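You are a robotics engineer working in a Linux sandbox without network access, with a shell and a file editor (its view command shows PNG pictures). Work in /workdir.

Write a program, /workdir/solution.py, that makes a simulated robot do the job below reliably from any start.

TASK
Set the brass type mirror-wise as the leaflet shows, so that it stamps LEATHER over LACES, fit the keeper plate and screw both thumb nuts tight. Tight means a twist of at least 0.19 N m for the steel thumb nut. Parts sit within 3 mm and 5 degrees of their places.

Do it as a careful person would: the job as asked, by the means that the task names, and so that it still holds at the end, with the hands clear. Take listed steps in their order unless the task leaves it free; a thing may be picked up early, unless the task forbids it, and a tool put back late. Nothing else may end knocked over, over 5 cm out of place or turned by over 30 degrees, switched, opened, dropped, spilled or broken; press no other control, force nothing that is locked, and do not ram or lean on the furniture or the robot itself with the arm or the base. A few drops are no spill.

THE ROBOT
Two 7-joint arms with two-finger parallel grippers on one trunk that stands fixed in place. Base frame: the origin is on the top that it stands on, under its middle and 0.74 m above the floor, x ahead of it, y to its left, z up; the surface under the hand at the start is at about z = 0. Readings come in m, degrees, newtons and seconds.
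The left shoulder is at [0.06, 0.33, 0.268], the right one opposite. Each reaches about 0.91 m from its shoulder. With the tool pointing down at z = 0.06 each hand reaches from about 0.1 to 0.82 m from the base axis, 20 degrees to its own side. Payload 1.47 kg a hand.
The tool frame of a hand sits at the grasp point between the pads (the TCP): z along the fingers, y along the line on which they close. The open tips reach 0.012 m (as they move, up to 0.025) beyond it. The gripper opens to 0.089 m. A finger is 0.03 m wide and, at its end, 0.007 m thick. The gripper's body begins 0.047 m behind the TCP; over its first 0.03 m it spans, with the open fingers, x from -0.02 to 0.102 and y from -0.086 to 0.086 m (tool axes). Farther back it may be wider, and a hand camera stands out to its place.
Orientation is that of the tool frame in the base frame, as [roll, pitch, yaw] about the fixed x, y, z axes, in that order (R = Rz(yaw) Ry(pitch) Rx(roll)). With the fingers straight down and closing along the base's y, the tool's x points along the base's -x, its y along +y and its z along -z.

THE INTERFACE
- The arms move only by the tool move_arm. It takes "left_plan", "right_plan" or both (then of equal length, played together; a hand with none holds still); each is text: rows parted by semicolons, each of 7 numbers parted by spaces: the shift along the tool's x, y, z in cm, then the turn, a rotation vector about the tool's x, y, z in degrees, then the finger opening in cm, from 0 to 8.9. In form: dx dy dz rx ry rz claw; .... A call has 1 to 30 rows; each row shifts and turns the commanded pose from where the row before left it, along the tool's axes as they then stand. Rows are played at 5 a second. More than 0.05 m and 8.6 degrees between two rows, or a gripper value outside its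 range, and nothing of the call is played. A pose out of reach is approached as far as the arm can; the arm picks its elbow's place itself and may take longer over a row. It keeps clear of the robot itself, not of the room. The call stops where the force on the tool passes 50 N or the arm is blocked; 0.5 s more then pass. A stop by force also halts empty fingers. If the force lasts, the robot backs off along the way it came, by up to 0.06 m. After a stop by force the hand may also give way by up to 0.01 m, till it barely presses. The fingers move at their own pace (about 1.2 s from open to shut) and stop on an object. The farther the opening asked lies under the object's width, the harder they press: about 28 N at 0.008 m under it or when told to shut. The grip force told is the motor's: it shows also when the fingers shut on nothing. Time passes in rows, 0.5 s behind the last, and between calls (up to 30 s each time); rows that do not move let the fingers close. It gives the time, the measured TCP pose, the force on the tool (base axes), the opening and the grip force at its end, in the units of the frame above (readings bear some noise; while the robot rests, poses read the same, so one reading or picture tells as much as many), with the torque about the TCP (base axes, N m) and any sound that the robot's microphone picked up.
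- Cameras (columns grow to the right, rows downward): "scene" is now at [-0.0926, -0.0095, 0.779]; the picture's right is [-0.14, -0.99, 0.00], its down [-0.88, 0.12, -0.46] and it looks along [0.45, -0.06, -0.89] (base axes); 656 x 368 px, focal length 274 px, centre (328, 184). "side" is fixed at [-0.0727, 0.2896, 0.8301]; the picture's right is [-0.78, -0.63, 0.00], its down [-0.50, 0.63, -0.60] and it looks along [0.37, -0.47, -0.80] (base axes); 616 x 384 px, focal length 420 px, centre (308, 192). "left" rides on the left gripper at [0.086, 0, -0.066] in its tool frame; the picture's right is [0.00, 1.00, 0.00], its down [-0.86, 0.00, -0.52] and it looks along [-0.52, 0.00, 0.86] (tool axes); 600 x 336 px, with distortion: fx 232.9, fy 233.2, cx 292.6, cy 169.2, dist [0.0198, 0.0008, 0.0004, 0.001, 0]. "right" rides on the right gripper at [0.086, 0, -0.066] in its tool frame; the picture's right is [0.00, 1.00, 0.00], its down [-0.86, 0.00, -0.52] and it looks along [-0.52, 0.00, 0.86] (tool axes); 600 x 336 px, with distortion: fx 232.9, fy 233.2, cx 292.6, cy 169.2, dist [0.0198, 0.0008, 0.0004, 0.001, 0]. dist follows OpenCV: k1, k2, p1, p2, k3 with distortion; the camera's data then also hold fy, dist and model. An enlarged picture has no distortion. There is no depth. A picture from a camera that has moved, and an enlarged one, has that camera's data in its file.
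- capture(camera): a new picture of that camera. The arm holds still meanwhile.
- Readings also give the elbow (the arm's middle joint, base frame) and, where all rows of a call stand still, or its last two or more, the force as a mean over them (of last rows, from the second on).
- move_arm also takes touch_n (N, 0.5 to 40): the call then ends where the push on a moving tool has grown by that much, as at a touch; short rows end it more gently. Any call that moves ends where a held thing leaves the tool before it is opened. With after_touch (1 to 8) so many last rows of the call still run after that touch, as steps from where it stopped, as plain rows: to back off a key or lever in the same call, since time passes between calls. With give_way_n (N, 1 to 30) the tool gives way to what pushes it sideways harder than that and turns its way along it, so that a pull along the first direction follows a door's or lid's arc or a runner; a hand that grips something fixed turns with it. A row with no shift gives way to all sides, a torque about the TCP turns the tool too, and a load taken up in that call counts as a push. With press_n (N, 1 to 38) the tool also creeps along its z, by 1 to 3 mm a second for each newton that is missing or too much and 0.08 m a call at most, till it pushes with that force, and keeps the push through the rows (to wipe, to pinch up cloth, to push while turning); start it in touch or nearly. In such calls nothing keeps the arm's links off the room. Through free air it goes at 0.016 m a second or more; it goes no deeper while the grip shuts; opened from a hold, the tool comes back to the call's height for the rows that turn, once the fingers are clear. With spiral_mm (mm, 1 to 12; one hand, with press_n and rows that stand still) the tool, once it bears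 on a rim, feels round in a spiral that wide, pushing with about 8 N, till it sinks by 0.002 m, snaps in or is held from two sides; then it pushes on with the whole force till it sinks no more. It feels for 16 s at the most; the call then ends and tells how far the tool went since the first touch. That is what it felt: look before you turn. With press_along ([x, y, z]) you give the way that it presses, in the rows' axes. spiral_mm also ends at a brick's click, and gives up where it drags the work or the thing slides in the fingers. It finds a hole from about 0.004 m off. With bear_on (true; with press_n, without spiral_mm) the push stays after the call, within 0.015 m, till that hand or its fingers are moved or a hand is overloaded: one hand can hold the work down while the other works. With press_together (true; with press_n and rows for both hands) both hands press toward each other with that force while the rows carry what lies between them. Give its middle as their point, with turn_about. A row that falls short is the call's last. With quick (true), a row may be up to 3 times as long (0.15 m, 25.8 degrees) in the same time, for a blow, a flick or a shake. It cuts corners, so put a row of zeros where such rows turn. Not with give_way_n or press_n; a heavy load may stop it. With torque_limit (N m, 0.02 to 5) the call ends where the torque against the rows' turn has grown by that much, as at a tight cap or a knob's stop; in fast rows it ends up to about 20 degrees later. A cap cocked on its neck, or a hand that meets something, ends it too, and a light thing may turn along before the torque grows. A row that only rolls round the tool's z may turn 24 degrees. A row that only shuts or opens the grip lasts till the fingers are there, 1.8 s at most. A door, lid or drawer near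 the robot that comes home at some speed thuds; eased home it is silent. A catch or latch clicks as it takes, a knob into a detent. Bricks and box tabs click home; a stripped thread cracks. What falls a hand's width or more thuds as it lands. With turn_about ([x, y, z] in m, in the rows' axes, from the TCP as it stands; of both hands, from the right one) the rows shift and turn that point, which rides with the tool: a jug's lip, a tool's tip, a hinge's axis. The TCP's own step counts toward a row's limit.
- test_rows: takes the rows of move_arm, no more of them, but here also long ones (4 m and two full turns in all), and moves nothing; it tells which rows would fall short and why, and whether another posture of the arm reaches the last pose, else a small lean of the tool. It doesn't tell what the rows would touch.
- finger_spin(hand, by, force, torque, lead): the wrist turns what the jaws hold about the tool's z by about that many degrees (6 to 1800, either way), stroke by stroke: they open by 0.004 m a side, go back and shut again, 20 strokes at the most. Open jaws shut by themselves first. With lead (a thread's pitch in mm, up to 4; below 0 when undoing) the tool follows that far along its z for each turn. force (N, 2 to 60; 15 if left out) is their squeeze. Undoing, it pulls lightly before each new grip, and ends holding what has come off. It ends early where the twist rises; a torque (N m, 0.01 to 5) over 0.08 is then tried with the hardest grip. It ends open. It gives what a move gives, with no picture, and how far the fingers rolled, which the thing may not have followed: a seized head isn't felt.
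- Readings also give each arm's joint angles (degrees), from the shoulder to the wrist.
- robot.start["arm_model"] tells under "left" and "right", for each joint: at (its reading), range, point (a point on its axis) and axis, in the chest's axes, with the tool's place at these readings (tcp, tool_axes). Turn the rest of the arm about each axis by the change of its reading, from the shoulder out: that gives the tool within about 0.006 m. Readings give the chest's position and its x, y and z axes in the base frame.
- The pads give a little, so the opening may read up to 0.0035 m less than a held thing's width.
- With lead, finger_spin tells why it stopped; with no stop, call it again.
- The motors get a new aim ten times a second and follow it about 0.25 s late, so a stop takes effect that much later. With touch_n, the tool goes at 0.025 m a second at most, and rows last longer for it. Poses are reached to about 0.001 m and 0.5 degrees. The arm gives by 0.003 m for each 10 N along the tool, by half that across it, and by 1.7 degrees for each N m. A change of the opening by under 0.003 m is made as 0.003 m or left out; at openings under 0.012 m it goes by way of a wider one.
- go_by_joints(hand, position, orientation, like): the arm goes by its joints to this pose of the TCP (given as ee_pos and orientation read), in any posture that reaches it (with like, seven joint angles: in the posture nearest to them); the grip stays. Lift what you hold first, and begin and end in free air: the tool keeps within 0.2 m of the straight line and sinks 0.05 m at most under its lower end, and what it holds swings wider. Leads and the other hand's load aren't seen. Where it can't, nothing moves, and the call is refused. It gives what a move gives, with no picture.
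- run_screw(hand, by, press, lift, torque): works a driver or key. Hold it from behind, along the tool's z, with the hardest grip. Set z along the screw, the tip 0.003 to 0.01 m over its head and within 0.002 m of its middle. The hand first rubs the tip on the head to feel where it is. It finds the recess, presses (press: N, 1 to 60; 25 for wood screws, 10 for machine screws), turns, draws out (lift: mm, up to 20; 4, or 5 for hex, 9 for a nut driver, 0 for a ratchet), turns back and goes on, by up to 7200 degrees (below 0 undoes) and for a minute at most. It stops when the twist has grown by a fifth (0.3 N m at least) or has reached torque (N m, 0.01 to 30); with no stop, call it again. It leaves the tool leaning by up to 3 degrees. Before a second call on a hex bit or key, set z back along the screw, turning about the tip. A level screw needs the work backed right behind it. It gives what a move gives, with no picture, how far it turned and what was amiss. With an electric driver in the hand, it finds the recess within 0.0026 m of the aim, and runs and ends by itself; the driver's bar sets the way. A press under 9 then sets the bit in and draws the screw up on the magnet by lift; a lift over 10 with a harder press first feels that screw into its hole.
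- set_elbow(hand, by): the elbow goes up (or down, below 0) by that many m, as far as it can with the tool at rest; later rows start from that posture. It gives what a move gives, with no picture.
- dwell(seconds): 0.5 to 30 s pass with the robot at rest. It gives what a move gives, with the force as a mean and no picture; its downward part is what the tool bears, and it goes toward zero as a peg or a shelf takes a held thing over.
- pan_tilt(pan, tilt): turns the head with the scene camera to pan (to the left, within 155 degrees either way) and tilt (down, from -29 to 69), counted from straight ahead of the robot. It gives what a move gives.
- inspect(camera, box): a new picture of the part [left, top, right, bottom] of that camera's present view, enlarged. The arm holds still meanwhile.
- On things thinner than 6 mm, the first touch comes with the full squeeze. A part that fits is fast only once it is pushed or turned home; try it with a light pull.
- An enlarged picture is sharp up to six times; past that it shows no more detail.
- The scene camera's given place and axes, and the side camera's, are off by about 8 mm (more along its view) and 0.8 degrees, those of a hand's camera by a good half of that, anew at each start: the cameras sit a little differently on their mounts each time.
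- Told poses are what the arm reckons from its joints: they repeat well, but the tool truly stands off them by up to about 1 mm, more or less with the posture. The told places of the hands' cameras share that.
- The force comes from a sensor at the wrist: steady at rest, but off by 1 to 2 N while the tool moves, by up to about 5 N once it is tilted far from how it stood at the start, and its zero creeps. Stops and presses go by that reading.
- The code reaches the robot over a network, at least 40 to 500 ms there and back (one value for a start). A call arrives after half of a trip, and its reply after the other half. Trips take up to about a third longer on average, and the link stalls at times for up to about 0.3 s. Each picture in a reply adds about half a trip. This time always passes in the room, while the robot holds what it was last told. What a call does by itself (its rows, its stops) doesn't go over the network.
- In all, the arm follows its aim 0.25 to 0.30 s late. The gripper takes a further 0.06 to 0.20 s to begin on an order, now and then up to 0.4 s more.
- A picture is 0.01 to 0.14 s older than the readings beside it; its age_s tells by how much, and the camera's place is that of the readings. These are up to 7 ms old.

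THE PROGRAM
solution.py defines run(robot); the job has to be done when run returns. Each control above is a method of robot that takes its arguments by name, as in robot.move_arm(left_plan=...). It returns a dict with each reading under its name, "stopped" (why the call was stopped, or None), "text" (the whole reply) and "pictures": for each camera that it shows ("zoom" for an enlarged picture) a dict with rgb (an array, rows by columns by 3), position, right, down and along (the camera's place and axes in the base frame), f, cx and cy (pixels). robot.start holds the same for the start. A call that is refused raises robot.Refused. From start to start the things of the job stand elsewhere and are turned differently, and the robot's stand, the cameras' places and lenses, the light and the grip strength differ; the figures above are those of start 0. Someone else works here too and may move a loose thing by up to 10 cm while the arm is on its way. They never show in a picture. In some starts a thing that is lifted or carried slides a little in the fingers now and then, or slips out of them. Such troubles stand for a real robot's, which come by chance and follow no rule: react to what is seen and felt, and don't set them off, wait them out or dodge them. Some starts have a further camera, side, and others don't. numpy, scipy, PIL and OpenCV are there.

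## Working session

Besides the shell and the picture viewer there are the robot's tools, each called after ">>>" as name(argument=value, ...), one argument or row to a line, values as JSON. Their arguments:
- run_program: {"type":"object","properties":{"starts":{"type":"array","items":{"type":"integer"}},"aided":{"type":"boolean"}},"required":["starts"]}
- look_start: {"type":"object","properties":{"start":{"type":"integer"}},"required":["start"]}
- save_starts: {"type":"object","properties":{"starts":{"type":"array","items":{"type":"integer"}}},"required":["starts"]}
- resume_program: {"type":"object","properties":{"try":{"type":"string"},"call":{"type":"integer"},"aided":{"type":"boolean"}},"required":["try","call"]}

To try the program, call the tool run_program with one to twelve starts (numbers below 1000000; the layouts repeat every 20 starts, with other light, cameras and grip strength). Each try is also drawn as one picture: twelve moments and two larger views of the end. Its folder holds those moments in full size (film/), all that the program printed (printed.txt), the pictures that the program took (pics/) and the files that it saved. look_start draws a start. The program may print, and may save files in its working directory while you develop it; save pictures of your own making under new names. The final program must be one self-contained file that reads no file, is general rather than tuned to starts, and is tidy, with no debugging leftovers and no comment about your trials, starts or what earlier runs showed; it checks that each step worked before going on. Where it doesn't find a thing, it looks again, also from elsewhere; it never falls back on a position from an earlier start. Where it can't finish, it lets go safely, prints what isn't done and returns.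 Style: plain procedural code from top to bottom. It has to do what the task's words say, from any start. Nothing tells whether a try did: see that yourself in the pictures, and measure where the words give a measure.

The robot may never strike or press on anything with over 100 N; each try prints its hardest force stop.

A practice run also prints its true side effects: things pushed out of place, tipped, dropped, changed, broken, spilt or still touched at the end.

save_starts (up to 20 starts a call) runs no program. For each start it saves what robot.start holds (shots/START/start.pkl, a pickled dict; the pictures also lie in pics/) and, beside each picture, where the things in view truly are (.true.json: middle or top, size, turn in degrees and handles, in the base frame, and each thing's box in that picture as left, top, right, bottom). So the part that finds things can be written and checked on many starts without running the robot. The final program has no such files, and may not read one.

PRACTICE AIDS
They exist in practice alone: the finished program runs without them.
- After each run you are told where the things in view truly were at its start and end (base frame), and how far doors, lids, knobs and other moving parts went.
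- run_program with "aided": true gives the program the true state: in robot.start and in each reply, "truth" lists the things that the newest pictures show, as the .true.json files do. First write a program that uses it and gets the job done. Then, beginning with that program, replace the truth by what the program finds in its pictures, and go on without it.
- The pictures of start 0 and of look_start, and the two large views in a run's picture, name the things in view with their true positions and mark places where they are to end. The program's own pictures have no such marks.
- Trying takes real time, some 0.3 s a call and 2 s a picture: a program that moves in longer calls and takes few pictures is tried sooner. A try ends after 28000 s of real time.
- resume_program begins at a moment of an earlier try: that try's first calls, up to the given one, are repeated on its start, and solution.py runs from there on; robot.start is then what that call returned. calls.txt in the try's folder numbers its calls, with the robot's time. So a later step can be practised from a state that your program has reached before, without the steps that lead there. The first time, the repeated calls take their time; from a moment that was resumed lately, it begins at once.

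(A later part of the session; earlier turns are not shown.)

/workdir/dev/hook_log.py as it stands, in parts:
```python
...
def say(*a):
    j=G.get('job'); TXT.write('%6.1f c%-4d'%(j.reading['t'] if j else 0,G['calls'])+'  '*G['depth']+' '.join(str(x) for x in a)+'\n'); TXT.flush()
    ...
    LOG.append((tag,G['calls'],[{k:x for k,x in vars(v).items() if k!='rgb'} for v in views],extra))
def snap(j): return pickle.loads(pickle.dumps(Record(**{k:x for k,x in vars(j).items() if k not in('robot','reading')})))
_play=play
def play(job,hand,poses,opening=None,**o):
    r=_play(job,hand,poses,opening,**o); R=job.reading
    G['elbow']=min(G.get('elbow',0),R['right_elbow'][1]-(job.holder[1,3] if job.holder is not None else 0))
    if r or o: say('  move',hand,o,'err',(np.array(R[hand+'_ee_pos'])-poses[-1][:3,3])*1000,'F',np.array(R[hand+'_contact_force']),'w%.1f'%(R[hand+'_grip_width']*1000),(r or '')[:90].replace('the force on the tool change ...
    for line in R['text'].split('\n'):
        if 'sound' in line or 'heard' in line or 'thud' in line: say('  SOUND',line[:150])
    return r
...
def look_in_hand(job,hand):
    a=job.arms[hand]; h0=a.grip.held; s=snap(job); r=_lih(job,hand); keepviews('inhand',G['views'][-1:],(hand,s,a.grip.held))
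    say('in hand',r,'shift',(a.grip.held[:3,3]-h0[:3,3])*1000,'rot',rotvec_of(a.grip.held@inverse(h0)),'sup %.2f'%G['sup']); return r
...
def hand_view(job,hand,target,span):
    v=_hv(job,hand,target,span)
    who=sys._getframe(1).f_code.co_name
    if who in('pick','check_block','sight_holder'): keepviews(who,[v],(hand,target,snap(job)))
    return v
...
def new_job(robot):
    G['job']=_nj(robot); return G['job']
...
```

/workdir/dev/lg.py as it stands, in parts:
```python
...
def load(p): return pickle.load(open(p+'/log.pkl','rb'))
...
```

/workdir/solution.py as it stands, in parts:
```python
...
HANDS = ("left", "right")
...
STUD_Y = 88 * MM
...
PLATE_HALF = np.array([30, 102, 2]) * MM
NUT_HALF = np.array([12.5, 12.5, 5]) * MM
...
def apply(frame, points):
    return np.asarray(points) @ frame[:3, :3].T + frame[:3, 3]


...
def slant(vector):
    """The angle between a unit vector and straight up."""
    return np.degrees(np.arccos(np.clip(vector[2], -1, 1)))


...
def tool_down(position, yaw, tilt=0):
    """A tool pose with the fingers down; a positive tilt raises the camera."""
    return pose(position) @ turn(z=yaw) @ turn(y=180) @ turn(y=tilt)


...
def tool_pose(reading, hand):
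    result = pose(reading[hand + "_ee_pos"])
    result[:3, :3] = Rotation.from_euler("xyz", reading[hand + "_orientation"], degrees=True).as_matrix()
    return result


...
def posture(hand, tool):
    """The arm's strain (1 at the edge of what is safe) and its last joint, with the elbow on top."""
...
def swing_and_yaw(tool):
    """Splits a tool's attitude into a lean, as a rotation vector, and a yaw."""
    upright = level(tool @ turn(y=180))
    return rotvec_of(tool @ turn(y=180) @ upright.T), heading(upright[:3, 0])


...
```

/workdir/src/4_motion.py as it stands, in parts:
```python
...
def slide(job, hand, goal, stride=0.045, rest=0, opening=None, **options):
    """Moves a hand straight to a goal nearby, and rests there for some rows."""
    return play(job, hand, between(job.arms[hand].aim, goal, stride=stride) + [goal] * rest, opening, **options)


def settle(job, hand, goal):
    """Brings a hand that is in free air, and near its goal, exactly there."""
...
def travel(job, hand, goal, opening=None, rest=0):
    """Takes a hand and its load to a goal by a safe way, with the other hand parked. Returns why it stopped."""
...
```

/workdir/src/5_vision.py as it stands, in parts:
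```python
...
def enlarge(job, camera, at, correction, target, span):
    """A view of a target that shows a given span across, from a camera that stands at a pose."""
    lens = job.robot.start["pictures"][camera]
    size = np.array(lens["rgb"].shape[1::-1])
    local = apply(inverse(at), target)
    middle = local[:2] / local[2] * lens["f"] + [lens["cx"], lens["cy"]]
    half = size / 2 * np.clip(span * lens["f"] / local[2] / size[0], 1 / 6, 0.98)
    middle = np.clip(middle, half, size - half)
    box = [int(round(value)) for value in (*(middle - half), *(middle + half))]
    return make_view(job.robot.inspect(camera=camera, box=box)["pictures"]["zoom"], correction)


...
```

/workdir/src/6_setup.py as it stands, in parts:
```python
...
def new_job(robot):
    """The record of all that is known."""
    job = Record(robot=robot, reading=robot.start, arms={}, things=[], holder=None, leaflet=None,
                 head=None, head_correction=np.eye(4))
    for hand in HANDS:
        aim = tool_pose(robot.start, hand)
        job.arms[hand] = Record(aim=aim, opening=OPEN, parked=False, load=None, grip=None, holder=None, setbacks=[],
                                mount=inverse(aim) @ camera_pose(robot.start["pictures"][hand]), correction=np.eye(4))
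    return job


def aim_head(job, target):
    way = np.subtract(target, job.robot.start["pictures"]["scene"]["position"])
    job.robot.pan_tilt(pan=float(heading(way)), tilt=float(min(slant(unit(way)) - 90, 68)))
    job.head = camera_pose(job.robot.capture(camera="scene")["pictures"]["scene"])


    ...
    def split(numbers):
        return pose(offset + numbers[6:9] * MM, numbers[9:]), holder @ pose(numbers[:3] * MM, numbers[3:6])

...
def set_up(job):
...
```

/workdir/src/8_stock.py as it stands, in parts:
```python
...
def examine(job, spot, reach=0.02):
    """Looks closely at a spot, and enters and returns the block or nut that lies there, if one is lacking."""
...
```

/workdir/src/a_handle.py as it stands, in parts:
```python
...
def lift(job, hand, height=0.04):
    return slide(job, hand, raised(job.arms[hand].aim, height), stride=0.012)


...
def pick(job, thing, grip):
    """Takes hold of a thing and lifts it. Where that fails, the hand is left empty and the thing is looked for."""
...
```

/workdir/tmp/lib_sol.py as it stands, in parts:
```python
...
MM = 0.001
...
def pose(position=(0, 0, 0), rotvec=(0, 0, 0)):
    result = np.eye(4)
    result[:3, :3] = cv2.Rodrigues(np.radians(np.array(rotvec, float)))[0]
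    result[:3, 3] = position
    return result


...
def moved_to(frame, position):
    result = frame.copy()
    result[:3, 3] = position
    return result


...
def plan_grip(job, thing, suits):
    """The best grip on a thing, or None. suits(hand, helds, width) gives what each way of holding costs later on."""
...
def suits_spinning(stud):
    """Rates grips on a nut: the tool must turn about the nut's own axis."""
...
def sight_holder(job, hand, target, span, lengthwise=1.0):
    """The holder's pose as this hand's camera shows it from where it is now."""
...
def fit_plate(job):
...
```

```bash
cd /workdir && tail -n +18 runs/011_start0/log.txt | cut -c1-190
```

```text
 249.2 c121   = examine [212.2 247. ] -> None
 249.2 c121   overviews False
 273.1 c130   = examine [ 158.1 -306.4] -> None
 296.5 c137   = examine [215.  176.5] -> block L [219.9 176.2  26.2] tilt0 yaw50.9 s1.17
 296.5 c137   pick block L [219.9 176.2  26.2] tilt0 yaw50.9 s1.17 | right w18 open27 tilt0 cost0.7 held [-0.  -0.  24.1]
 311.7 c143       move right {'touch_n': 6} err [-0.1  0.4 -0.1] F [ 0.3 -0.4 -0.2] w27.2 
 315.0 c145   = pick True w18.0
 315.0 c145   insert right
 320.9 c147     in hand True shift [1.8 0.  1.7] rot [-0.  -1.4  0.1] sup 0.91
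 320.9 c148     = sight_holder [-0. -0. -0.] [ 0. -0. -0.] sup 1.00
 328.2 c152       move right {'touch_n': 5} err [-0.2  0.1 -0.5] F [ 0.4 -0.3 -0.6] w18.0 
 335.4 c156       move right {'touch_n': 8} err [0.4 0.5 3.9] F [ 0.  -0.7  0.7] w18.0 stopped in row 13 (right hand): the force on the tool changed by as much as was asked; the
 339.1 c158       move right {'touch_n': 4} err [0.2 1.1 1. ] F [ 1.   0.  -0.4] w18.0 stopped in row 7 (right hand): the force on the tool changed by as much as was asked; the 
 339.1 c158   = insert True
 342.2 c161   sits True L [-0.6 -0.8  0. ] [ 0.1 -0.   0. ]
 342.2 c161   sits True L [-0.6 -0.8  0. ] [ 0.1 -0.   0. ]
 342.2 c161 set_letter letter 2 of LEATHER
 342.2 c161   pick block E [458.4  88.3  12.2] tilt0 yaw-25.2 s1.14 | right w18 open27 tilt0 cost3.0 held [ 9.5 -0.  28.1]
 353.4 c167       move right {'touch_n': 6} err [-0.2  0.  -0.1] F [ 0.1 -0.2  0.1] w27.2 
 356.8 c169   = pick True w18.0
 356.8 c169   insert right
 360.5 c171     in hand True shift [ 0.7  0.1 -0.1] rot [0.1 0.  0. ] sup 0.89
 360.5 c172     = sight_holder [-0.3 -0.   0. ] [-0.  0. -0.] sup 1.00
 366.9 c176       move right {'touch_n': 5} err [ 0.2 -0.7  0.3] F [ 0.2 -0.2 -0.6] w18.0 
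 373.8 c180       move right {'touch_n': 8} err [0.5 1.  2.4] F [ 1.4 -1.5  4.5] w18.0 
 377.2 c182       move right {'touch_n': 4} err [ 0.5  2.  -0.5] F [ 1.1  2.5 -0.6] w18.0 
 377.2 c182   = insert True
 380.2 c185   sits True E [-0.7 -0.7  0.1] [ 0.1  0.1 -0.1]
 380.2 c185   sits True E [-0.7 -0.7  0.1] [ 0.1  0.1 -0.1]
 380.2 c185 set_letter letter 3 of LEATHER
 380.2 c185   pick block A [ 262.6 -233.8   26.2] tilt0 yaw60.3 s1.15 | left w18 open27 tilt0 cost1.7 held [ 9.5  0.  24.1]
 396.3 c192       move left {'touch_n': 6} err [0.3 0.8 0.1] F [ 0.2 -0.4  0.3] w26.8 
 399.6 c194   = pick True w18.0
 399.6 c194   insert left
 405.8 c196     in hand True shift [0.6 0.2 2. ] rot [ 0.  -2.6  0.2] sup 0.94
 405.8 c197     = sight_holder [0. 0. 0.] [-0.  0.  0.] sup 1.00
 413.5 c201       move left {'touch_n': 5} err [ 0.3 -0.2 -1.2] F [ 0.3 -0.1 -0.5] w18.0 
 418.4 c203       move left {'touch_n': 8} err [ 0.5 -0.6  3. ] F [-0.1  0.   0.3] w18.0 stopped in row 13 (left hand): the force on the tool changed by as much as was asked; the 
 421.6 c205       move left {'touch_n': 4} err [-0.2  0.9  0. ] F [ 3.2  0.7 -1.6] w18.0 
 421.6 c205   = insert True
 424.5 c208   sits True A [-0.8 -0.7  0. ] [ 0.   0.2 -0.2]
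 424.5 c208   sits True A [-0.8 -0.7  0. ] [ 0.   0.2 -0.2]
 424.5 c208 set_letter letter 4 of LEATHER
 424.5 c208   pick block T [214.1 130.4  26.2] tilt0 yaw-136.4 s1.14 | right w18 open27 tilt0 cost1.6 held [-9.5  0.  24.1]
 442.4 c215       move right {'touch_n': 6} err [-0.5 -0.4 -0.2] F [0.2 0.1 0.1] w27.2 
 445.5 c217   = pick True w18.0
 445.5 c217   insert right
 448.6 c219     in hand True shift [1.2 0.1 0. ] rot [ 0.  -0.7  0.2] sup 0.84
 448.6 c220     = sight_holder [0.3 0.  0. ] [-0.  -0.  -0.2] sup 0.97
 448.6 c220   = insert False
 448.6 c220   put_down right
 451.8 c222     in hand True shift [ 0.  0. -0.] rot [ 0.  -0.1  0. ] sup 0.88
 456.9 c224       move right {'touch_n': 4} err [-0.2 -0.5  3.9] F [ 0.3 -0.3  0.2] w18.0 stopped in row 15 (right hand): the force on the tool changed by as much as was asked; the
 467.0 c232     = examine [305.3 114.7] -> block T [304.8 113.7  26.2] tilt0 yaw-89.9 s1.17
 467.0 c232   pick block T [304.8 113.7  26.2] tilt0 yaw-89.9 s1.17 | right w18 open27 tilt0 cost1.0 held [-9.5 -0.  24.1]
 479.1 c238       move right {'touch_n': 6} err [-0.5 -0.5  0.2] F [0.1 0.  0.2] w26.8 
 482.3 c240   = pick True w18.0
 482.3 c240   insert right
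 484.8 c242     in hand True shift [1.5 0.1 0. ] rot [-0.  -0.2  0.2] sup 0.86
 484.8 c243     = sight_holder [0.1 0.  0. ] [ 0.  -0.  -0.2] sup 0.97
 484.8 c243   = insert False
 484.8 c243   put_down right
 488.1 c245     in hand True shift [-0.1  0.   0. ] rot [ 0.  -0.3  0. ] sup 0.86
 493.4 c247       move right {'touch_n': 4} err [0.7 0.5 4.5] F [0.4 0.1 0.4] w18.0 stopped in row 16 (right hand): the force on the tool changed by as much as was asked; the
 503.5 c255     = examine [305.3 114.7] -> block T [305.5 114.6  26.2] tilt0 yaw-90.6 s1.17
 503.5 c255   pick block T [305.5 114.6  26.2] tilt0 yaw-90.6 s1.17 | right w18 open27 tilt0 cost1.0 held [-9.5  0.  24.1]
 516.0 c261       move right {'touch_n': 6} err [ 0.4  0.4 -0.2] F [ 0.3 -0.1  0.2] w27.2 
 519.6 c263   = pick True w18.0
 519.6 c263   insert right
 522.0 c265     in hand True shift [ 0.3  0.1 -0. ] rot [-0.   0.   0.2] sup 0.86
 522.0 c266     = sight_holder [0.2 0.  0. ] [ 0.  -0.  -0.2] sup 0.97
 526.3 c268       move right {'touch_n': 5} err [0.1 0.1 0. ] F [ 0.4 -0.1 -0.5] w18.0 
 533.3 c272       move right {'touch_n': 8} err [-0.   0.2  2.4] F [-0.7 -1.4  4.8] w18.0 
 536.7 c274       move right {'touch_n': 4} err [-0.3  2.2 -0.3] F [ 0.6  1.4 -0.9] w18.0 stopped in row 7 (right hand): the force on the tool changed by as much as was asked; the 
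 536.7 c274   = insert True
 539.9 c277   sits True T [-0.2 -0.3 -0. ] [-0.  -0.1 -0.2]
 539.9 c277   sits True T [-0.2 -0.3 -0. ] [-0.  -0.1 -0.2]
 539.9 c277 set_letter letter 5 of LEATHER
 539.9 c277   pick block H [455.4 -92.5  12.2] tilt0 yaw-15.1 s1.18 | right w18 open27 tilt0 cost3.1 held [ 9.5  0.  28.1]
 552.4 c283       move right {'touch_n': 6} err [ 0.5 -0.1  0.2] F [ 0.5 -0.2 -0.2] w27.2 
 555.8 c285   = pick True w18.0
 555.8 c285   insert right
 559.7 c287     in hand True shift [0.3 0.1 0. ] rot [ 0.  -0.5  0.1] sup 0.87
 559.7 c288     = sight_holder [-0.6 -0.   0. ] [ 0.  0. -0.] sup 0.97
 563.9 c290       move right {'touch_n': 5} err [0.2 0.1 0.1] F [ 0.1 -0.2 -0.4] w18.0 
 567.6 c291       move right {'touch_n': 8} err [0.4 0.6 3.1] F [ 1.3 -0.1  0.8] w18.0 stopped in row 13 (right hand): the force on the tool changed by as much as was asked; the
 570.9 c293       move right {'touch_n': 4} err [0.  2.1 0.1] F [ 1.4  0.8 -0.6] w18.0 stopped in row 7 (right hand): the force on the tool changed by as much as was asked; the 
 570.9 c293   = insert True
 573.9 c296   sits True H [-0.9 -1.   0. ] [ 0.1  0.  -0.1]
 573.9 c296   sits True H [-0.9 -1.   0. ] [ 0.1  0.  -0.1]
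 573.9 c296 set_letter letter 6 of LEATHER
 573.9 c296   pick block E [354.1 163.4  26.2] tilt0 yaw149.3 s1.15 | right w18 open27 tilt0 cost1.2 held [-9.5 -0.  24.1]
 585.4 c302       move right {'touch_n': 6} err [-0.4  0.6 -0.3] F [ 0.4 -0.1  0.2] w27.2 
 588.8 c304   = pick True w18.0
 588.8 c304   insert right
 594.0 c306     in hand True shift [ 1.4  0.1 -0. ] rot [-0.   0.4  0.2] sup 0.88
 594.0 c307     = sight_holder [0.1 0.  0. ] [ 0.  -0.  -0.1] sup 1.00
 594.0 c307   = insert False
 594.0 c307   put_down right
 597.0 c309     in hand True shift [ 0.  0. -0.] rot [ 0.  0. -0.] sup 0.88
 602.6 c311       move right {'touch_n': 4} err [-0.7  0.4  3.9] F [ 0.2 -0.1  0.6] w18.0 stopped in row 17 (right hand): the force on the tool changed by as much as was asked; the
 612.6 c319     = examine [320.3 114.7] -> block E [319.6 114.8  26.2] tilt0 yaw-90.3 s1.14
 612.6 c319   pick block E [319.6 114.8  26.2] tilt0 yaw-90.3 s1.14 | right w18 open27 tilt0 cost1.0 held [-9.5 -0.  24.1]
 625.8 c325       move right {'touch_n': 6} err [-0.  -0.6  0.6] F [ 0.4 -0.3  0.4] w27.2 
 628.9 c327   = pick True w18.0
 628.9 c327   insert right
 631.3 c329     in hand True shift [1.5 0.1 0. ] rot [-0.  -0.2  0.2] sup 0.94
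 631.3 c330     = sight_holder [-0.2 -0.   0. ] [ 0.  -0.  -0.2] sup 1.00
 631.3 c330   = insert False
 631.3 c330   put_down right
 634.4 c332     in hand True shift [-0.1  0.   0. ] rot [-0.  -0.2  0. ] sup 0.94
 639.9 c334       move right {'touch_n': 4} err [-0.1  0.1  4.4] F [ 0.6 -0.1  0.7] w18.0 stopped in row 16 (right hand): the force on the tool changed by as much as was asked; the
 649.8 c342     = examine [320.3 114.7] -> block E [319.6 114.2  26.2] tilt0 yaw-90.3 s1.15
 649.8 c342   pick block E [319.6 114.2  26.2] tilt0 yaw-90.3 s1.15 | right w18 open27 tilt0 cost1.0 held [-9.5  0.  24.1]
 659.6 c346       move right {'touch_n': 6} err [ 0.3 -0.1  0.1] F [ 0.5 -0.2  0.3] w27.2 
 663.0 c348   = pick True w18.0
 663.0 c348   insert right
 665.4 c350     in hand True shift [ 0.8  0.1 -0. ] rot [-0.   0.2  0.1] sup 0.88
 665.4 c351     = sight_holder [-0.2 -0.   0. ] [ 0.  -0.  -0.2] sup 1.00
 672.0 c355       move right {'touch_n': 5} err [-0.1 -0.1  0.5] F [ 0.4 -0.1 -0.4] w18.0 
 676.6 c357       move right {'touch_n': 8} err [ 0.3 -0.4  2.1] F [-0.6 -1.2  4.9] w18.0 
 680.0 c359       move right {'touch_n': 4} err [ 0.4  1.3 -0.3] F [-0.1  2.5 -0.7] w18.0 
 680.0 c359   = insert True
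 683.0 c362   sits True E [ 0.1 -0.1  0. ] [-0.  -0.  -0.1]
 683.0 c362   sits True E [ 0.1 -0.1  0. ] [-0.  -0.  -0.1]
 683.0 c362 set_letter letter 7 of LEATHER
 683.0 c362   pick block R [ 356.6 -195.8   26.2] tilt0 yaw64.0 s1.15 | right w18 open27 tilt0 cost1.2 held [ 9.5  0.  24.1]
 693.7 c368       move right {'touch_n': 6} err [ 0.1  0.6 -0.4] F [ 0.1 -0.2  0. ] w27.2 
 697.1 c370   = pick True w18.0
 697.1 c370   insert right
 703.4 c372     in hand True shift [ 0.1  0.1 -0. ] rot [-0.  -0.3  0.1] sup 0.89
 703.4 c373     = sight_holder [-0.6 -0.  -0. ] [-0. -0. -0.] sup 1.00
 709.8 c377       move right {'touch_n': 5} err [ 0.1 -0.  -0.2] F [ 0.3  0.  -0.7] w18.0 
 716.8 c381       move right {'touch_n': 8} err [0.8 0.1 2.3] F [-0.8 -1.2  4.6] w18.0 
 717.8 c382   = insert True
 720.8 c385   sits True R [-0.6 -0.9  0. ] [ 0.1  0.  -0.1]
 720.8 c385   sits True R [-0.6 -0.9  0. ] [ 0.1  0.  -0.1]
 720.8 c385 set_letter letter 1 of LACES
 720.8 c385   rearrange block None [474.6 -16.6  10.5] tilt101 yaw93.8 s1.21
 720.8 c385     pick block None [474.6 -16.6  10.5] tilt101 yaw93.8 s1.21 | right w16 open25 tilt5 cost31.1 held [ 0.   0.  20.6]
 739.2 c392         move right {'touch_n': 6} err [-0.1 -0.4 -0.1] F [ 0.4 -0.1  0.1] w25.2 
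 742.4 c394     = pick True w15.9
 742.4 c394     put_down right
 744.8 c396       in hand True shift [-0.7 -0.   0. ] rot [-0.   0.5  0.1] sup 0.84
 750.1 c398         move right {'touch_n': 4} err [0.2 0.3 3.8] F [0.4 0.  0.7] w15.9 stopped in row 16 (right hand): the force on the tool changed by as much as was asked; the
 762.2 c406       = examine [410.3 114.4] -> block None [411.1 114.   24.5] tilt101 yaw89.5 s1.22
 762.2 c406   rearrange block None [411.1 114.   24.5] tilt101 yaw89.5 s1.22
 762.2 c406     pick block None [411.1 114.   24.5] tilt101 yaw89.5 s1.22 | right w16 open25 tilt20 cost5.5 held [-5.   0.  24.1]
 777.0 c412         move right {'touch_n': 6} err [-0.5  0.2 -0. ] F [ 0.4 -0.8 -0.6] w24.8 
 780.3 c414     = pick True w15.9
 780.3 c414     put_down right
 784.7 c416       in hand True shift [-0.4  0.1 -0. ] rot [-0.   0.1  0.2] sup 0.81
 789.8 c418         move right {'touch_n': 4} err [1.1 0.6 5.8] F [0.9 2.7 1.1] w15.9 stopped in row 14 (right hand): the force on the tool changed by as much as was asked; the
 801.7 c426       = examine [410.3 114.4] -> block L [407.3 115.8  26.2] tilt0 yaw-135.1 s1.12
 801.7 c426   pick block L [407.3 115.8  26.2] tilt0 yaw-135.1 s1.12 | right w18 open27 tilt0 cost1.1 held [-0.   0.  24.1]
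 816.2 c432       move right {'touch_n': 6} err [0.3 0.2 0.1] F [0.4 0.1 0.1] w26.4 
 819.6 c434   = pick True w18.0
 819.6 c434   insert right
 821.3 c435       move right {} err [ 72.4 103.1  27.5] F [ 0.3 -0.3  0. ] w9.2 stopped in row 5 (right hand): the held thing left the tool; the commanded pose is now the
 821.3 c435   = insert False
 821.3 c435   overviews False
 838.2 c443     move left {} err [-28.8   6.3  52.3] F [ 0.6 -0.1  0.7] w88.4 out of reach
 838.2 c443   = examine [ 156.6 -303.4] -> None
 852.2 c449   = examine [444.2  82.9] -> block None [435.4  89.1  22. ] tilt90 yaw-79.0 s1.15
 852.2 c449   rearrange block None [435.4  89.1  22. ] tilt90 yaw-79.0 s1.15
 852.2 c449     pick block None [435.4  89.1  22. ] tilt90 yaw-79.0 s1.15 | left w18 open27 tilt10 cost5.4 held [-13.   -0.   24.1]
 868.6 c455         move left {'touch_n': 6} err [ 0.6 -0.6  0.3] F [0.2 0.2 0.1] w27.2 
 872.0 c457     = pick True w18.0
 872.0 c457     put_down left
 875.9 c459       in hand True shift [1.5 0.1 0. ] rot [0. 1. 0.] sup 0.91
 880.4 c461         move left {'touch_n': 4} err [ 0.3 -0.7  7.6] F [ 0.8 -0.3  1.3] w18.0 stopped in row 12 (left hand): the force on the tool changed by as much as was asked; the 
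 892.1 c469       = examine [410.3 114.4] -> block L [413.6 118.1  26.2] tilt0 yaw76.5 s1.14
 892.1 c469   pick block L [413.6 118.1  26.2] tilt0 yaw76.5 s1.14 | left w18 open27 tilt0 cost1.1 held [ 0.   0.  24.1]
 906.7 c475       move left {'touch_n': 6} err [-0.   0.4  0.3] F [ 0.4 -0.4  0. ] w27.2 
 909.9 c477   = pick True w18.0
 909.9 c477   insert left
 918.2 c480     in hand True shift [1.7 0.1 0.1] rot [ 0.  -1.2  0.2] sup 0.91
 918.2 c481     = sight_holder [-0.5 -0.  -0. ] [-0.  0.  0.] sup 0.97
 923.8 c485       move left {'touch_n': 5} err [ 0.2  0.5 15.8] F [ 0.2 -0.3 -0.6] w18.0 out of reach
 926.9 c488     in hand True shift [-0.1 -0.   0. ] rot [-0.  -0.6  0.2] sup 0.90
 926.9 c489     = sight_holder [-0.9 -0.  -0. ] [ 0.   0.  -0.1] sup 0.98
 930.1 c491       move left {} err [0.1 2.  1.4] F [ 0.3 -0.1 -0.2] w18.0 out of reach
 933.4 c494     in hand True shift [-0.  0.  0.] rot [ 0.  -0.1  0.1] sup 0.89
 933.4 c495     = sight_holder [-0.6 -0.  -0. ] [ 0.   0.  -0.1] sup 0.97
 935.3 c496       move left {} err [0.1 0.8 2.7] F [ 0.2 -0.4 -0.9] w18.0 out of reach
 938.6 c499     in hand True shift [-0. -0.  0.] rot [ 0.  -0.   0.1] sup 0.90
 938.6 c500     = sight_holder [-0.6 -0.  -0. ] [ 0.   0.  -0.1] sup 0.97
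 940.5 c501       move left {} err [1.3 0.6 3.3] F [ 0.3 -0.7 -0.5] w18.0 out of reach
 941.6 c502   = insert False
 941.6 c502   put_down left
 943.5 c503       move left {} err [-42.   64.9  34.1] F [ 0.4 -0.9 -0.8] w18.0 out of reach
 945.0 c504       move left {} err [-85.3  63.8  35.1] F [ 0.3 -0.1 -0.9] w18.0 out of reach
 947.6 c506     in hand True shift [-0.  0.  0.] rot [ 0.  -0.1  0. ] sup 0.84
 952.7 c508       move left {'touch_n': 4} err [ 1.8 -0.2  4. ] F [ 0.2 -0.5  0.5] w18.0 stopped in row 15 (left hand): the force on the tool changed by as much as was asked; the 
 965.5 c516     = examine [290.3 114.8] -> block L [290.3 113.1  26.2] tilt0 yaw-105.8 s1.14
 965.5 c516   pick block L [290.3 113.1  26.2] tilt0 yaw-105.8 s1.14 | left w18 open27 tilt0 cost1.3 held [ 0.  -0.  24.1]
 980.7 c522       move left {'touch_n': 6} err [-0.5  0.1 -0.1] F [ 0.6 -0.4  0.5] w26.8 
 984.1 c524   = pick True w18.0
 984.1 c524   insert left
 986.6 c526     in hand True shift [0.4 0.1 0. ] rot [-0.  -1.   0.1] sup 0.86
 986.6 c527     = sight_holder [-0.4 -0.  -0. ] [ 0.   0.  -0.1] sup 1.00
 993.0 c531       move left {'touch_n': 5} err [ 0.2  0.5 -0.4] F [ 0.4  0.  -0.3] w18.0 
1000.0 c535       move left {'touch_n': 8} err [-0.  -0.4  2.1] F [0.7 0.8 4.3] w18.0 
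1003.4 c537       move left {'touch_n': 4} err [ 0.1  0.4 -0.3] F [0.4 2.3 0.9] w18.0 
1003.4 c537   = insert True
1006.4 c540   sits True L [-0.4 -1.  -0. ] [ 0.   0.  -0.7]
1006.4 c540   sits True L [-0.4 -1.  -0. ] [ 0.   0.  -0.7]
1006.4 c540 set_letter letter 2 of LACES
1006.4 c540   pick block A [ 327.5 -240.9   26.2] tilt0 yaw-13.0 s1.15 | left w18 open27 tilt0 cost1.7 held [ 9.5  0.  24.1]
1010.2 c541       move left {} err [-24.  112.4  24.3] F [0.4 0.3 0. ] w22.4 out of reach
1010.2 c541   = pick False w22.4
1010.2 c541   pick block A [ 327.5 -240.9   26.2] tilt0 yaw-13.0 s1.15 | left w18 open27 tilt0 cost1.9 held [-9.5  0.  24.1]
1012.9 c542       move left {} err [-23.2 112.   25.4] F [ 0.5 -0.2  0.1] w27.2 out of reach
1012.9 c542   = pick False w27.2
1012.9 c542   pick block A [ 327.5 -240.9   26.2] tilt0 yaw-13.0 s1.15 | right w18 open27 tilt0 cost2.2 held [ 9.5  0.  24.1]
1028.1 c549       move right {'touch_n': 6} err [-0.6  0.4 -0.7] F [0.8 0.1 0.2] w27.2 
1031.5 c551   = pick True w18.0
1031.5 c551   insert right
1033.6 c552       move right {} err [  20.3 -116.8   26.3] F [0.3 0.2 0.1] w10.0 stopped in row 7 (right hand): the held thing left the tool; the commanded pose is now the
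1033.6 c552   = insert False
1033.6 c552   overviews False
1048.8 c561   = examine [ 339.9 -224.4] -> block None [ 349.1 -224.5   22. ] tilt90 yaw-73.5 s1.22
1048.8 c561   rearrange block None [ 349.1 -224.5   22. ] tilt90 yaw-73.5 s1.22
1048.8 c561     pick block None [ 349.1 -224.5   22. ] tilt90 yaw-73.5 s1.22 | left w18 open27 tilt5 cost5.8 held [-13.   -0.   22.1]
1061.5 c567         move left {'touch_n': 6} err [-0.5  0.3  0.2] F [ 0.2 -0.4  0.2] w27.2 
1065.5 c569     = pick True w18.0
1065.5 c569     put_down left
1069.7 c571       in hand True shift [-2.  -0.3  4.4] rot [  0.  -23.5   0.2] sup 0.70
1077.6 c573         move left {'touch_n': 4} err [-0.2 -0.4  1.7] F [ 0.4 -0.9  2.2] w18.0 
1088.0 c581       = examine [ 349.4 -230.4] -> block None [ 347.5 -230.7   22. ] tilt90 yaw-120.2 s1.23
1088.0 c581   rearrange block None [ 347.5 -230.7   22. ] tilt90 yaw-120.2 s1.23
1088.0 c581     pick block None [ 347.5 -230.7   22. ] tilt90 yaw-120.2 s1.23 | left w18 open27 tilt10 cost5.6 held [-13.    0.   26.1]
1101.7 c587         move left {'touch_n': 6} err [0.4 0.  0. ] F [ 0.1 -0.6  0.5] w26.8 
1104.9 c589     = pick True w18.0
1104.9 c589     put_down left
1108.7 c591       in hand True shift [ 1.   0.1 -0. ] rot [-0.1  0.1  0.3] sup 0.82
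1114.2 c593         move left {'touch_n': 4} err [ 0.5 -0.4  4.7] F [ 0.7 -0.2  1.9] w18.0 stopped in row 17 (left hand): the force on the tool changed by as much as was asked; the 
1126.1 c601       = examine [ 349.3 -245.4] -> block A [ 351.3 -241.5   26.2] tilt0 yaw-121.4 s1.16
1126.1 c601   pick block A [ 351.3 -241.5   26.2] tilt0 yaw-121.4 s1.16 | left w18 open27 tilt0 cost1.6 held [ 9.5  0.  24.1]
1140.2 c607       move left {'touch_n': 6} err [-0.2  0.2  0.2] F [ 0.2 -0.1  0.8] w27.2 
1143.3 c609   = pick True w18.0
1143.3 c609   insert left
1146.1 c611     in hand True shift [ 0.6  0.2 -0.1] rot [ 0.1 -0.6  0. ] sup 0.87
1146.1 c612     = sight_holder [-0.2 -0.   0. ] [ 0.  -0.  -0.2] sup 1.00
1152.5 c616       move left {'touch_n': 5} err [-0.4  0.5 -0.4] F [ 0.  -0.3 -0.1] w18.0 
1159.5 c620       move left {'touch_n': 8} err [ 0.2 -0.9  2.1] F [-0.6  0.7  5.8] w18.0 
1163.3 c622       move left {'touch_n': 4} err [ 0.2  0.7 -0.5] F [0.1 0.7 0.9] w18.0 stopped in row 8 (left hand): the force on the tool changed by as much as was asked; the c
1163.3 c622   = insert True
1166.3 c625   sits True A [-0.7 -0.8  0. ] [ 0.   0.3 -0.5]
1166.3 c625   sits True A [-0.7 -0.8  0. ] [ 0.   0.3 -0.5]
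1166.3 c625 set_letter letter 3 of LACES
1166.3 c625   pick block C [460.1 150.2  12.2] tilt0 yaw27.7 s1.16 | left w18 open27 tilt0 cost3.5 held [-9.5  0.  28.1]
1177.8 c631       move left {'touch_n': 6} err [0.  0.2 0.2] F [ 0.  -0.4  0.3] w27.2 
1181.2 c633   = pick True w18.0
1181.2 c633   insert left
1190.7 c636     in hand True shift [-0.1  0.   2.2] rot [-0.   1.2  0.3] sup 0.61
1190.7 c637     = sight_holder [-0.7 -0.  -0. ] [ 0.  -0.   0.1] sup 0.97
1198.1 c641       move left {'touch_n': 5} err [ 0.8 -0.3  0.1] F [ 0.4 -0.5  0.1] w18.0 
1205.9 c645       move left {'touch_n': 8} err [ 0.7 -0.7  2.3] F [ 0.  -0.5  1.3] w18.0 stopped in row 13 (left hand): the force on the tool changed by as much as was asked; the 
1209.3 c647       move left {'touch_n': 4} err [ 0.6  2.1 -0.1] F [2.6 0.5 1.3] w18.0 
1209.3 c647   = insert True
1212.3 c650   sits True C [-0.9 -1.2  0. ] [ 0.1 -0.3 -0.3]
1212.3 c650   sits True C [-0.9 -1.2  0. ] [ 0.1 -0.3 -0.3]
1212.3 c650 set_letter letter 4 of LACES
1212.3 c650   pick block E [ 303.5 -287.    26.2] tilt0 yaw-170.1 s1.35 | left w18 open27 tilt0 cost2.1 held [-9.5  0.  24.1]
1224.2 c656       move left {'touch_n': 6} err [-0.1  0.1 -0.7] F [ 0.1 -0.5  0.5] w27.2 
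1227.5 c658   = pick True w18.0
1227.5 c658   insert left
1231.6 c660     in hand True shift [1.2 0.1 0. ] rot [-0.  -0.3  0.2] sup 0.87
1231.6 c661     = sight_holder [-0.9 -0.  -0. ] [ 0.  -0.   0.1] sup 0.97
1238.0 c665       move left {'touch_n': 5} err [ 0.1  0.7 -0.5] F [ 0.1 -0.3  0. ] w18.0 
1245.2 c669       move left {'touch_n': 8} err [0.6 0.2 2.1] F [ 1.1 -0.5  1.8] w18.0 stopped in row 13 (left hand): the force on the tool changed by as much as was asked; the 
1248.4 c671       move left {'touch_n': 4} err [ 0.5  1.3 -0.2] F [2.9 3.  1.5] w18.0 
1248.4 c671   = insert True
1252.0 c674   sits True E [-0.8 -1.4 -0. ] [ 0.  -0.1 -0.1]
1252.0 c674   sits True E [-0.8 -1.4 -0. ] [ 0.  -0.1 -0.1]
1252.0 c674 set_letter letter 5 of LACES
1252.0 c674   pick block S [442.5  46.3  26.2] tilt0 yaw71.9 s1.16 | left w18 open27 tilt0 cost1.6 held [ 9.5 -0.  24.1]
1263.0 c680       move left {'touch_n': 6} err [ 0.2 -0.3 -0.4] F [ 0.1 -0.6  0.7] w27.2 
1266.2 c682   = pick True w18.0
1266.2 c682   insert left
1272.7 c684     in hand True shift [ 0.4  0.2 -0.1] rot [-0.  -0.6  0.3] sup 0.88
1272.7 c685     = sight_holder [-0.6 -0.  -0. ] [ 0.  -0.  -0.1] sup 0.99
1279.3 c689       move left {'touch_n': 5} err [-0.6 -0.7 -0.5] F [ 0.2 -0.7  0.2] w18.0 
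1286.3 c693       move left {'touch_n': 8} err [ 0.3 -0.4  1.7] F [-0.9  0.8  5.9] w18.0 
1287.3 c694   = insert True
1290.2 c697   sits True S [-1.3 -1.   0.1] [ 0.2  0.2 -0.3]
1290.2 c697   sits True S [-1.3 -1.   0.1] [ 0.2  0.2 -0.3]
1290.2 c697 pick plate None [199.  -34.5  23.5] tilt1 yaw-0.4 s0.95 | left w60 open69 tilt0 cost0.4 held [ 0.  -0.  16.4]
1299.6 c703     move left {'touch_n': 6} err [0.1 0.2 0.8] F [ 0.4 -0.5  0.8] w68.4 
1303.4 c705     move left {} err [0.4 0.1 0.5] F [ 0.4 -0.5  0.4] w52.0 stopped in row 4 (left hand): the held thing left the tool; the commanded pose is now the 
1303.4 c705 = pick False w52.0
1303.4 c705 overviews False
1319.2 c712 = examine_plate plate None [198.3 -34.3  23.5] tilt1 yaw-0.6 s0.96
1319.2 c712 pick plate None [198.3 -34.3  23.5] tilt1 yaw-0.6 s0.96 | left w60 open69 tilt0 cost0.6 held [ 0.   0.  16.4]
1335.7 c718     move left {'touch_n': 6} err [-0.2  0.  -0.9] F [ 0.6 -0.5  0.9] w68.8 
1339.6 c720 = pick True w60.0
1339.6 c720 lower_plate left
1341.7 c722   in hand True shift [ 0.4  0.  -0.2] rot [ 0.2 -0.3  0.3] sup 0.61
1341.7 c723   = sight_holder [0.7 0.6 0. ] [ 0.  -0.  -0.2] sup 0.97
1353.6 c728     move left {'touch_n': 7} err [-0.6 -0.5  3. ] F [ 0.1 -1.5  1.6] w60.0 stopped in row 20 (left hand): the force on the tool changed by as much as was asked; the 
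1353.6 c728 = lower_plate True
1361.2 c734 = examine_plate plate None [298.9 -34.   32. ] tilt0 yaw-0.6 s0.92
1370.2 c735 end cpu 199 elbow -0.53
```

View /workdir/runs/011_start0/film.png

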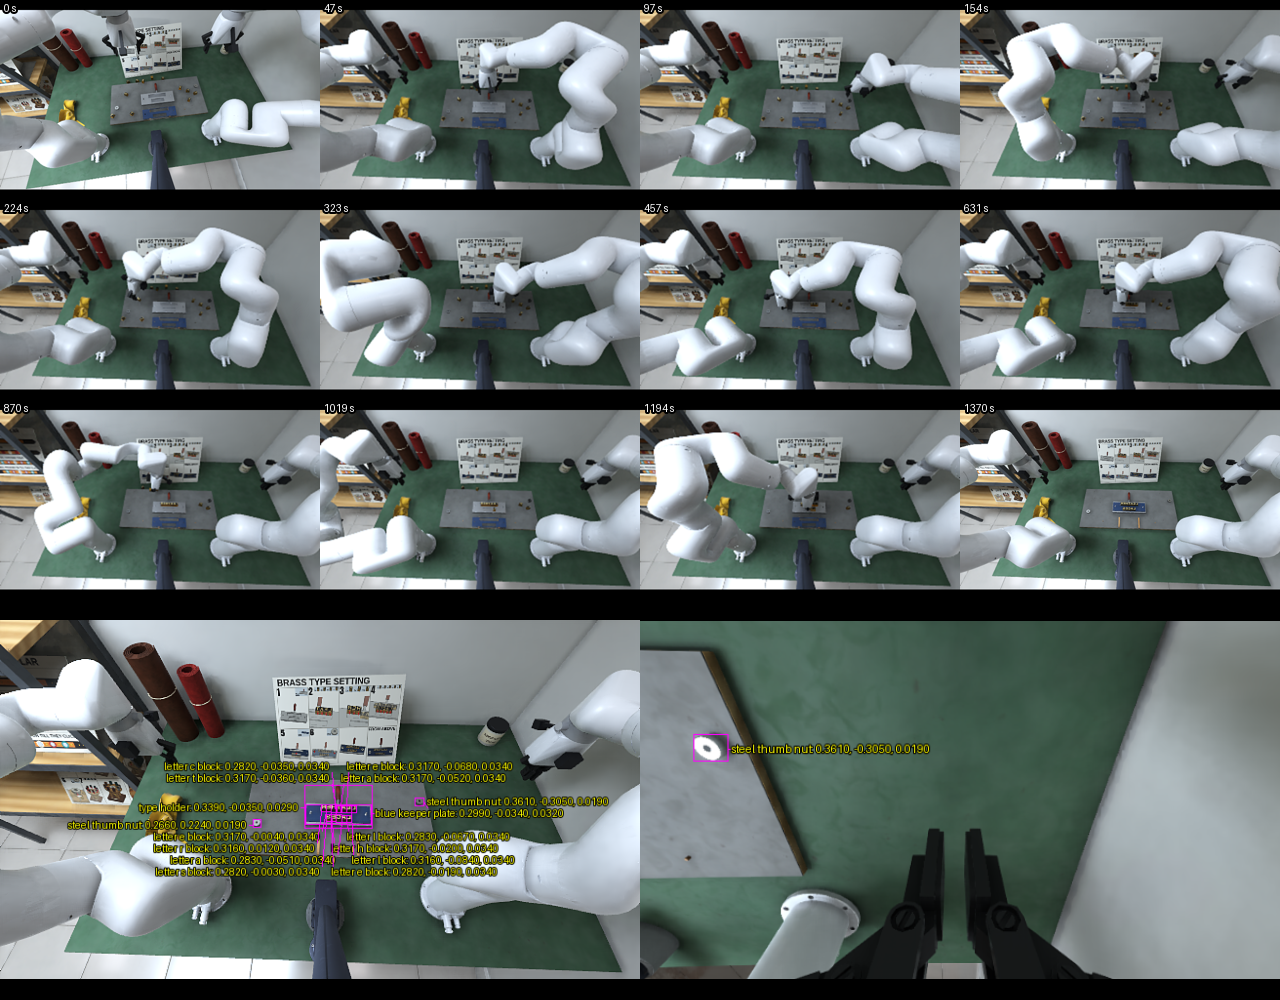

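```bash
cd /workdir && ls -la runs/011_start0 | head -20 && cat > src/d_nuts.py <<'EOF'
# ---------------------------------------------------------------- the thumb nuts

def nut_seat(holder, side, height=0.0):
    """Where a nut is when it lies at a height over the plate, on the stud at one side."""
    return apply(holder, (0, side * STUD_Y, 2 * PLATE_HALF[2] + NUT_HALF[2] + height))


def spinning_yaw(hand, point):
    """The tool's yaw that leaves the wrist room to turn either way."""
    return min(range(0, 360, 5), key=lambda yaw: abs(posture(hand, tool_down(point, yaw))[1]))
EOF
python3 - <<'EOF'
p='/workdir/src/6_setup.py'; s=open(p).read()
s=s.replace('''                 head=None, head_correction=np.eye(4))
''','''                 head=None, head_correction=np.eye(4), lenses=robot.start["pictures"])
''')
s=s.replace('job.robot.start["pictures"]["scene"]["position"]','job.lenses["scene"]["position"]')
open(p,'w').write(s)
p='/workdir/src/5_vision.py'; s=open(p).read()
s=s.replace('job.robot.start["pictures"][camera]','job.lenses[camera]')
open(p,'w').write(s)
p='/workdir/dev/hook_log.py'; s=open(p).read()
s=s.replace("not in('robot','reading')","not in('robot','reading','lenses')")
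s=s.replace('''    G['elbow']=min(G.get('elbow',0),R['right_elbow'][1]-(job.holder[1,3] if job.holder is not None else 0))
''','''    if job.leaflet is not None: G['elbow']=min(G.get('elbow',0),R['right_elbow'][1]-job.holder[1,3])
    JT.write('%.0f c%d %s j %s el %s tcp %s yaw %.0f tilt %.0f st %.2f roll %.0f %s\\n'%(R['t'],G['calls'],hand[0],np.round(R[hand+'_joint angles']).astype(int),np.round(np.array(R[hand+'_elbow'])*1000).astype(int),np.round(np.array(R[hand+'_ee_pos'])*1000).astype(int),swing_and_yaw(tool_pose(R,hand))[1],slant(-tool_pose(R,hand)[:3,2]),*posture(hand,tool_pose(R,hand)),' '.join(l for l in R['text'].split('\\n') if 'out of reach' in l)[:300])); JT.flush()
''')
s=s.replace("LOG=[];","LOG=[]; JT=open('joints.txt','w');")
open(p,'w').write(s)
EOF
cat > dev/mkresume.py <<'EOF'
# usage: mkresume.py run_folder call hook_body.py [more hooks]  -> solution.py that resumes with the job snapshot nearest before call
import sys,pickle,base64,zlib,subprocess,json,glob,numpy as np
run,call,body=sys.argv[1],int(sys.argv[2]),sys.argv[3]
L,J=pickle.load(open(run+'/log.pkl','rb'))
if call>0:
    best=[e for e in L if e[1]<=call][-1]
    J=[x for x in best[3] if hasattr(x,'arms')][0]; print('snapshot',best[0],best[1])
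st=run.rstrip('/').split('start')[-1]
lens={}
for cam in('scene','left','right'):
    f=sorted(glob.glob(run+'/pics/000_%s.json'%cam))
    j=json.load(open(f[0])); lens[cam]={k:j[k] for k in('f','cx','cy','position')}
blob=base64.b64encode(zlib.compress(pickle.dumps((J,lens)))).decode()
open('/workdir/tmp/hook_resume.py','w').write('''
import base64,zlib,pickle
def resumed(robot):
    job,lens=pickle.loads(zlib.decompress(base64.b64decode("%s")))
    for c in lens: lens[c]['rgb']=np.zeros((368,656,3) if c=='scene' else (336,600,3),np.uint8)
    job.robot,job.lenses=robot,lens
    job.reading=robot.dwell(seconds=0.5)
    for h in HANDS: job.arms[h].aim=tool_pose(job.reading,h)
    G['job']=job
    return job
'''%blob+open(body).read()+'\n'+open('/workdir/dev/hook_log.py').read())
subprocess.run(['python3','/workdir/dev/build.py','/workdir/tmp/hook_resume.py'])
EOF
ls runs/011_start0/pics | head -5; tail -3 runs/011_start0/calls.txt; cat dev/build.py
```

```text
total 11480
drwxr-xr-x  4 agent agent     4096 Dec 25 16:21 .
drwxr-xr-x 23 agent agent     4096 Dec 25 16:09 ..
-rw-r--r--  1 agent agent    15280 Jan  1  1970 calls.txt
drwxr-xr-x  2 agent agent     4096 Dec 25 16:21 film
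-rw-r--r--  1 agent agent  1446743 Jan  1  1970 film.png
-rw-r--r--  1 agent agent 10149195 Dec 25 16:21 log.pkl
-rw-r--r--  1 agent agent    24565 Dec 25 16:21 log.txt
drwxr-xr-x  2 agent agent    20480 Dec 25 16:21 pics
-rw-r--r--  1 agent agent        0 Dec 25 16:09 printed.txt
-rw-r--r--  1 agent agent    79462 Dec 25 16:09 solution.py
000_left.json
000_left.png
000_right.json
000_right.png
000_scene.json
733 1361.2 s move_arm
734 1361.5 s inspect
735 1370.2 s move_arm
import sys,glob
s=''.join(open(f).read() for f in sorted(glob.glob('/workdir/src/*.py'))).rstrip()+'\n'
for h in sys.argv[1:]: s+='\n\n'+open(h).read()
open('/workdir/solution.py','w').write(s)
compile(s,'solution.py','exec')
```

```bash
cd /workdir && df -h . | tail -1 && du -sh runs runs/011_start0 && cat > dev/hook_nut1.py <<'EOF'
def run(robot):
    job=new_job(robot); set_up(job)
    fit_plate(job)
    for t in [t for t in robot.start['truth'] if 'nut' in t['name']]:
        examine(job,np.array(t.get('centre',t.get('middle'))))
    for side in (-1,1):
        nut=min([t for t in job.things if t.kind=='nut' and not t.done],key=lambda t:-side*t.pose[1,3])
        seat=nut_seat(job.holder,side)
        grip=plan_grip(job,nut,suits_spinning(seat))
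        if not pick(job,nut,grip): continue
        hand=grip.hand; arm=job.arms[hand]
        att=tool_down((0,0,0),spinning_yaw(hand,seat))
        def tool_at(holder,h): return moved_to(att,nut_seat(holder,side,h)-apply(att,arm.grip.held[:3,3]))
        travel(job,hand,tool_at(arm.holder,0.035),rest=2)
        look_in_hand(job,hand)
        holder=sight_holder(job,hand,nut_seat(job.holder,side*0.7),0.17)
        settle(job,hand,tool_at(holder,0.014))
        hand_view(job,hand,seat,0.07)
        slide(job,hand,tool_at(holder,0.002),stride=0.8*MM,touch_n=5)
        z0=tool_at(holder,0)[2,3]
        say('touch height %.1f'%((job.reading[hand+'_ee_pos'][2]-z0)*1000))
        hand_view(job,hand,seat,0.07)
        for k in range(5):
            R=job.reading=robot.finger_spin(hand=hand,by=720,lead=1,torque=0.3)
            say('spin',R['text'][:600].replace('\n',' | ') if k==0 else R['text'].split('\n')[0][:400])
            say('h %.1f'%((R[hand+'_ee_pos'][2]-z0)*1000),'dxy',(np.array(R[hand+'_ee_pos'])-tool_at(holder,0)[:3,3])[:2]*1000,'F',np.array(R[hand+'_contact_force']),'w',R[hand+'_grip_width'],'j7',R[hand+'_joint angles'][6],R['stopped'])
            arm.aim=tool_pose(R,hand)
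            hand_view(job,hand,seat,0.07)
            if R['stopped'] or 'twist' in R['text']: break
        arm.opening=R[hand+'_grip_width']; arm.load=None; lift(job,hand)
        nut.done=True
        r=examine(job,seat)
        if r: r.done=True
EOF
cat dev/hook_nut1.py dev/hook_log.py > tmp/h.py && python3 dev/build.py tmp/h.py; python3 -c "
import json;print(json.load(open('shots/0/pics/000_scene.true.json'))[:1] if isinstance(json.load(open('shots/0/pics/000_scene.true.json')),list) else list(json.load(open('shots/0/pics/000_scene.true.json')).keys()))"
```

```text
/dev/vda        252G  2.0G   80G   3% /
503M	runs
['time_s', 'things']
```

>>> run_program(
  starts=[4],
  aided=true,
)

```text
start 4: the program ran to its end; ended at 479 s after 129 calls; force stops 0; side effects: none; picture: runs/012_start4/film.png
truly, at the start (base frame, m): type holder middle [0.389, 0.065, 0.029], turned -90.0 degrees; letter l block middle [0.39, -0.095, 0.026], turned -90.0 degrees; letter e block middle [0.442, 0.258, 0.026], turned -112.0 degrees; letter a block middle [0.489, -0.212, 0.026], turned -110.0 degrees; letter t block middle [0.316, 0.281, 0.026], turned -85.0 degrees; letter h block middle [0.514, 0.051, 0.008], turned -16.0 degrees; letter e block middle [0.433, 0.213, 0.026], turned 102.0 degrees; letter r block middle [0.45, -0.15, 0.026], turned -90.0 degrees; letter l block middle [0.292, 0.387, 0.008], turned 98.0 degrees; letter a block middle [0.511, -0.033, 0.012], turned 122.0 degrees; letter c block middle [0.492, 0.264, 0.026], turned -15.0 degrees; letter e block middle [0.307, -0.213, 0.026], turned 50.0 degrees; letter s block middle [0.536, 0.196, 0.011], turned -103.0 degrees; blue keeper plate middle [0.25, 0.065, 0.024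], turned -90.0 degrees; steel thumb nut middle [0.26, 0.3, 0.019], turned 157.0 degrees; steel thumb nut middle [0.219, -0.1, 0.019], turned -57.0 degrees
truly, at the end (base frame, m): type holder middle [0.389, 0.065, 0.029], turned -90.0 degrees; letter l block middle [0.39, -0.095, 0.026], turned -90.0 degrees; letter e block middle [0.442, 0.258, 0.026], turned -112.0 degrees; letter a block middle [0.489, -0.212, 0.026], turned -110.0 degrees; letter t block middle [0.316, 0.281, 0.026], turned -85.0 degrees; letter h block middle [0.514, 0.051, 0.008], turned -16.0 degrees; letter e block middle [0.433, 0.213, 0.026], turned 102.0 degrees; letter r block middle [0.45, -0.15, 0.026], turned -90.0 degrees; letter l block middle [0.292, 0.387, 0.008], turned 98.0 degrees; letter a block middle [0.511, -0.033, 0.012], turned 122.0 degrees; letter c block middle [0.492, 0.264, 0.026], turned -15.0 degrees; letter e block middle [0.307, -0.213, 0.026], turned 50.0 degrees; letter s block middle [0.536, 0.196, 0.011], turned -103.0 degrees; blue keeper plate middle [0.35, 0.064, 0.032], turned -90.0 degrees; steel thumb nut middle [0.35, 0.153, 0.039], turned -163.0 degrees; steel thumb nut middle [0.35, -0.023, 0.043], turned -69.0 degrees
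```

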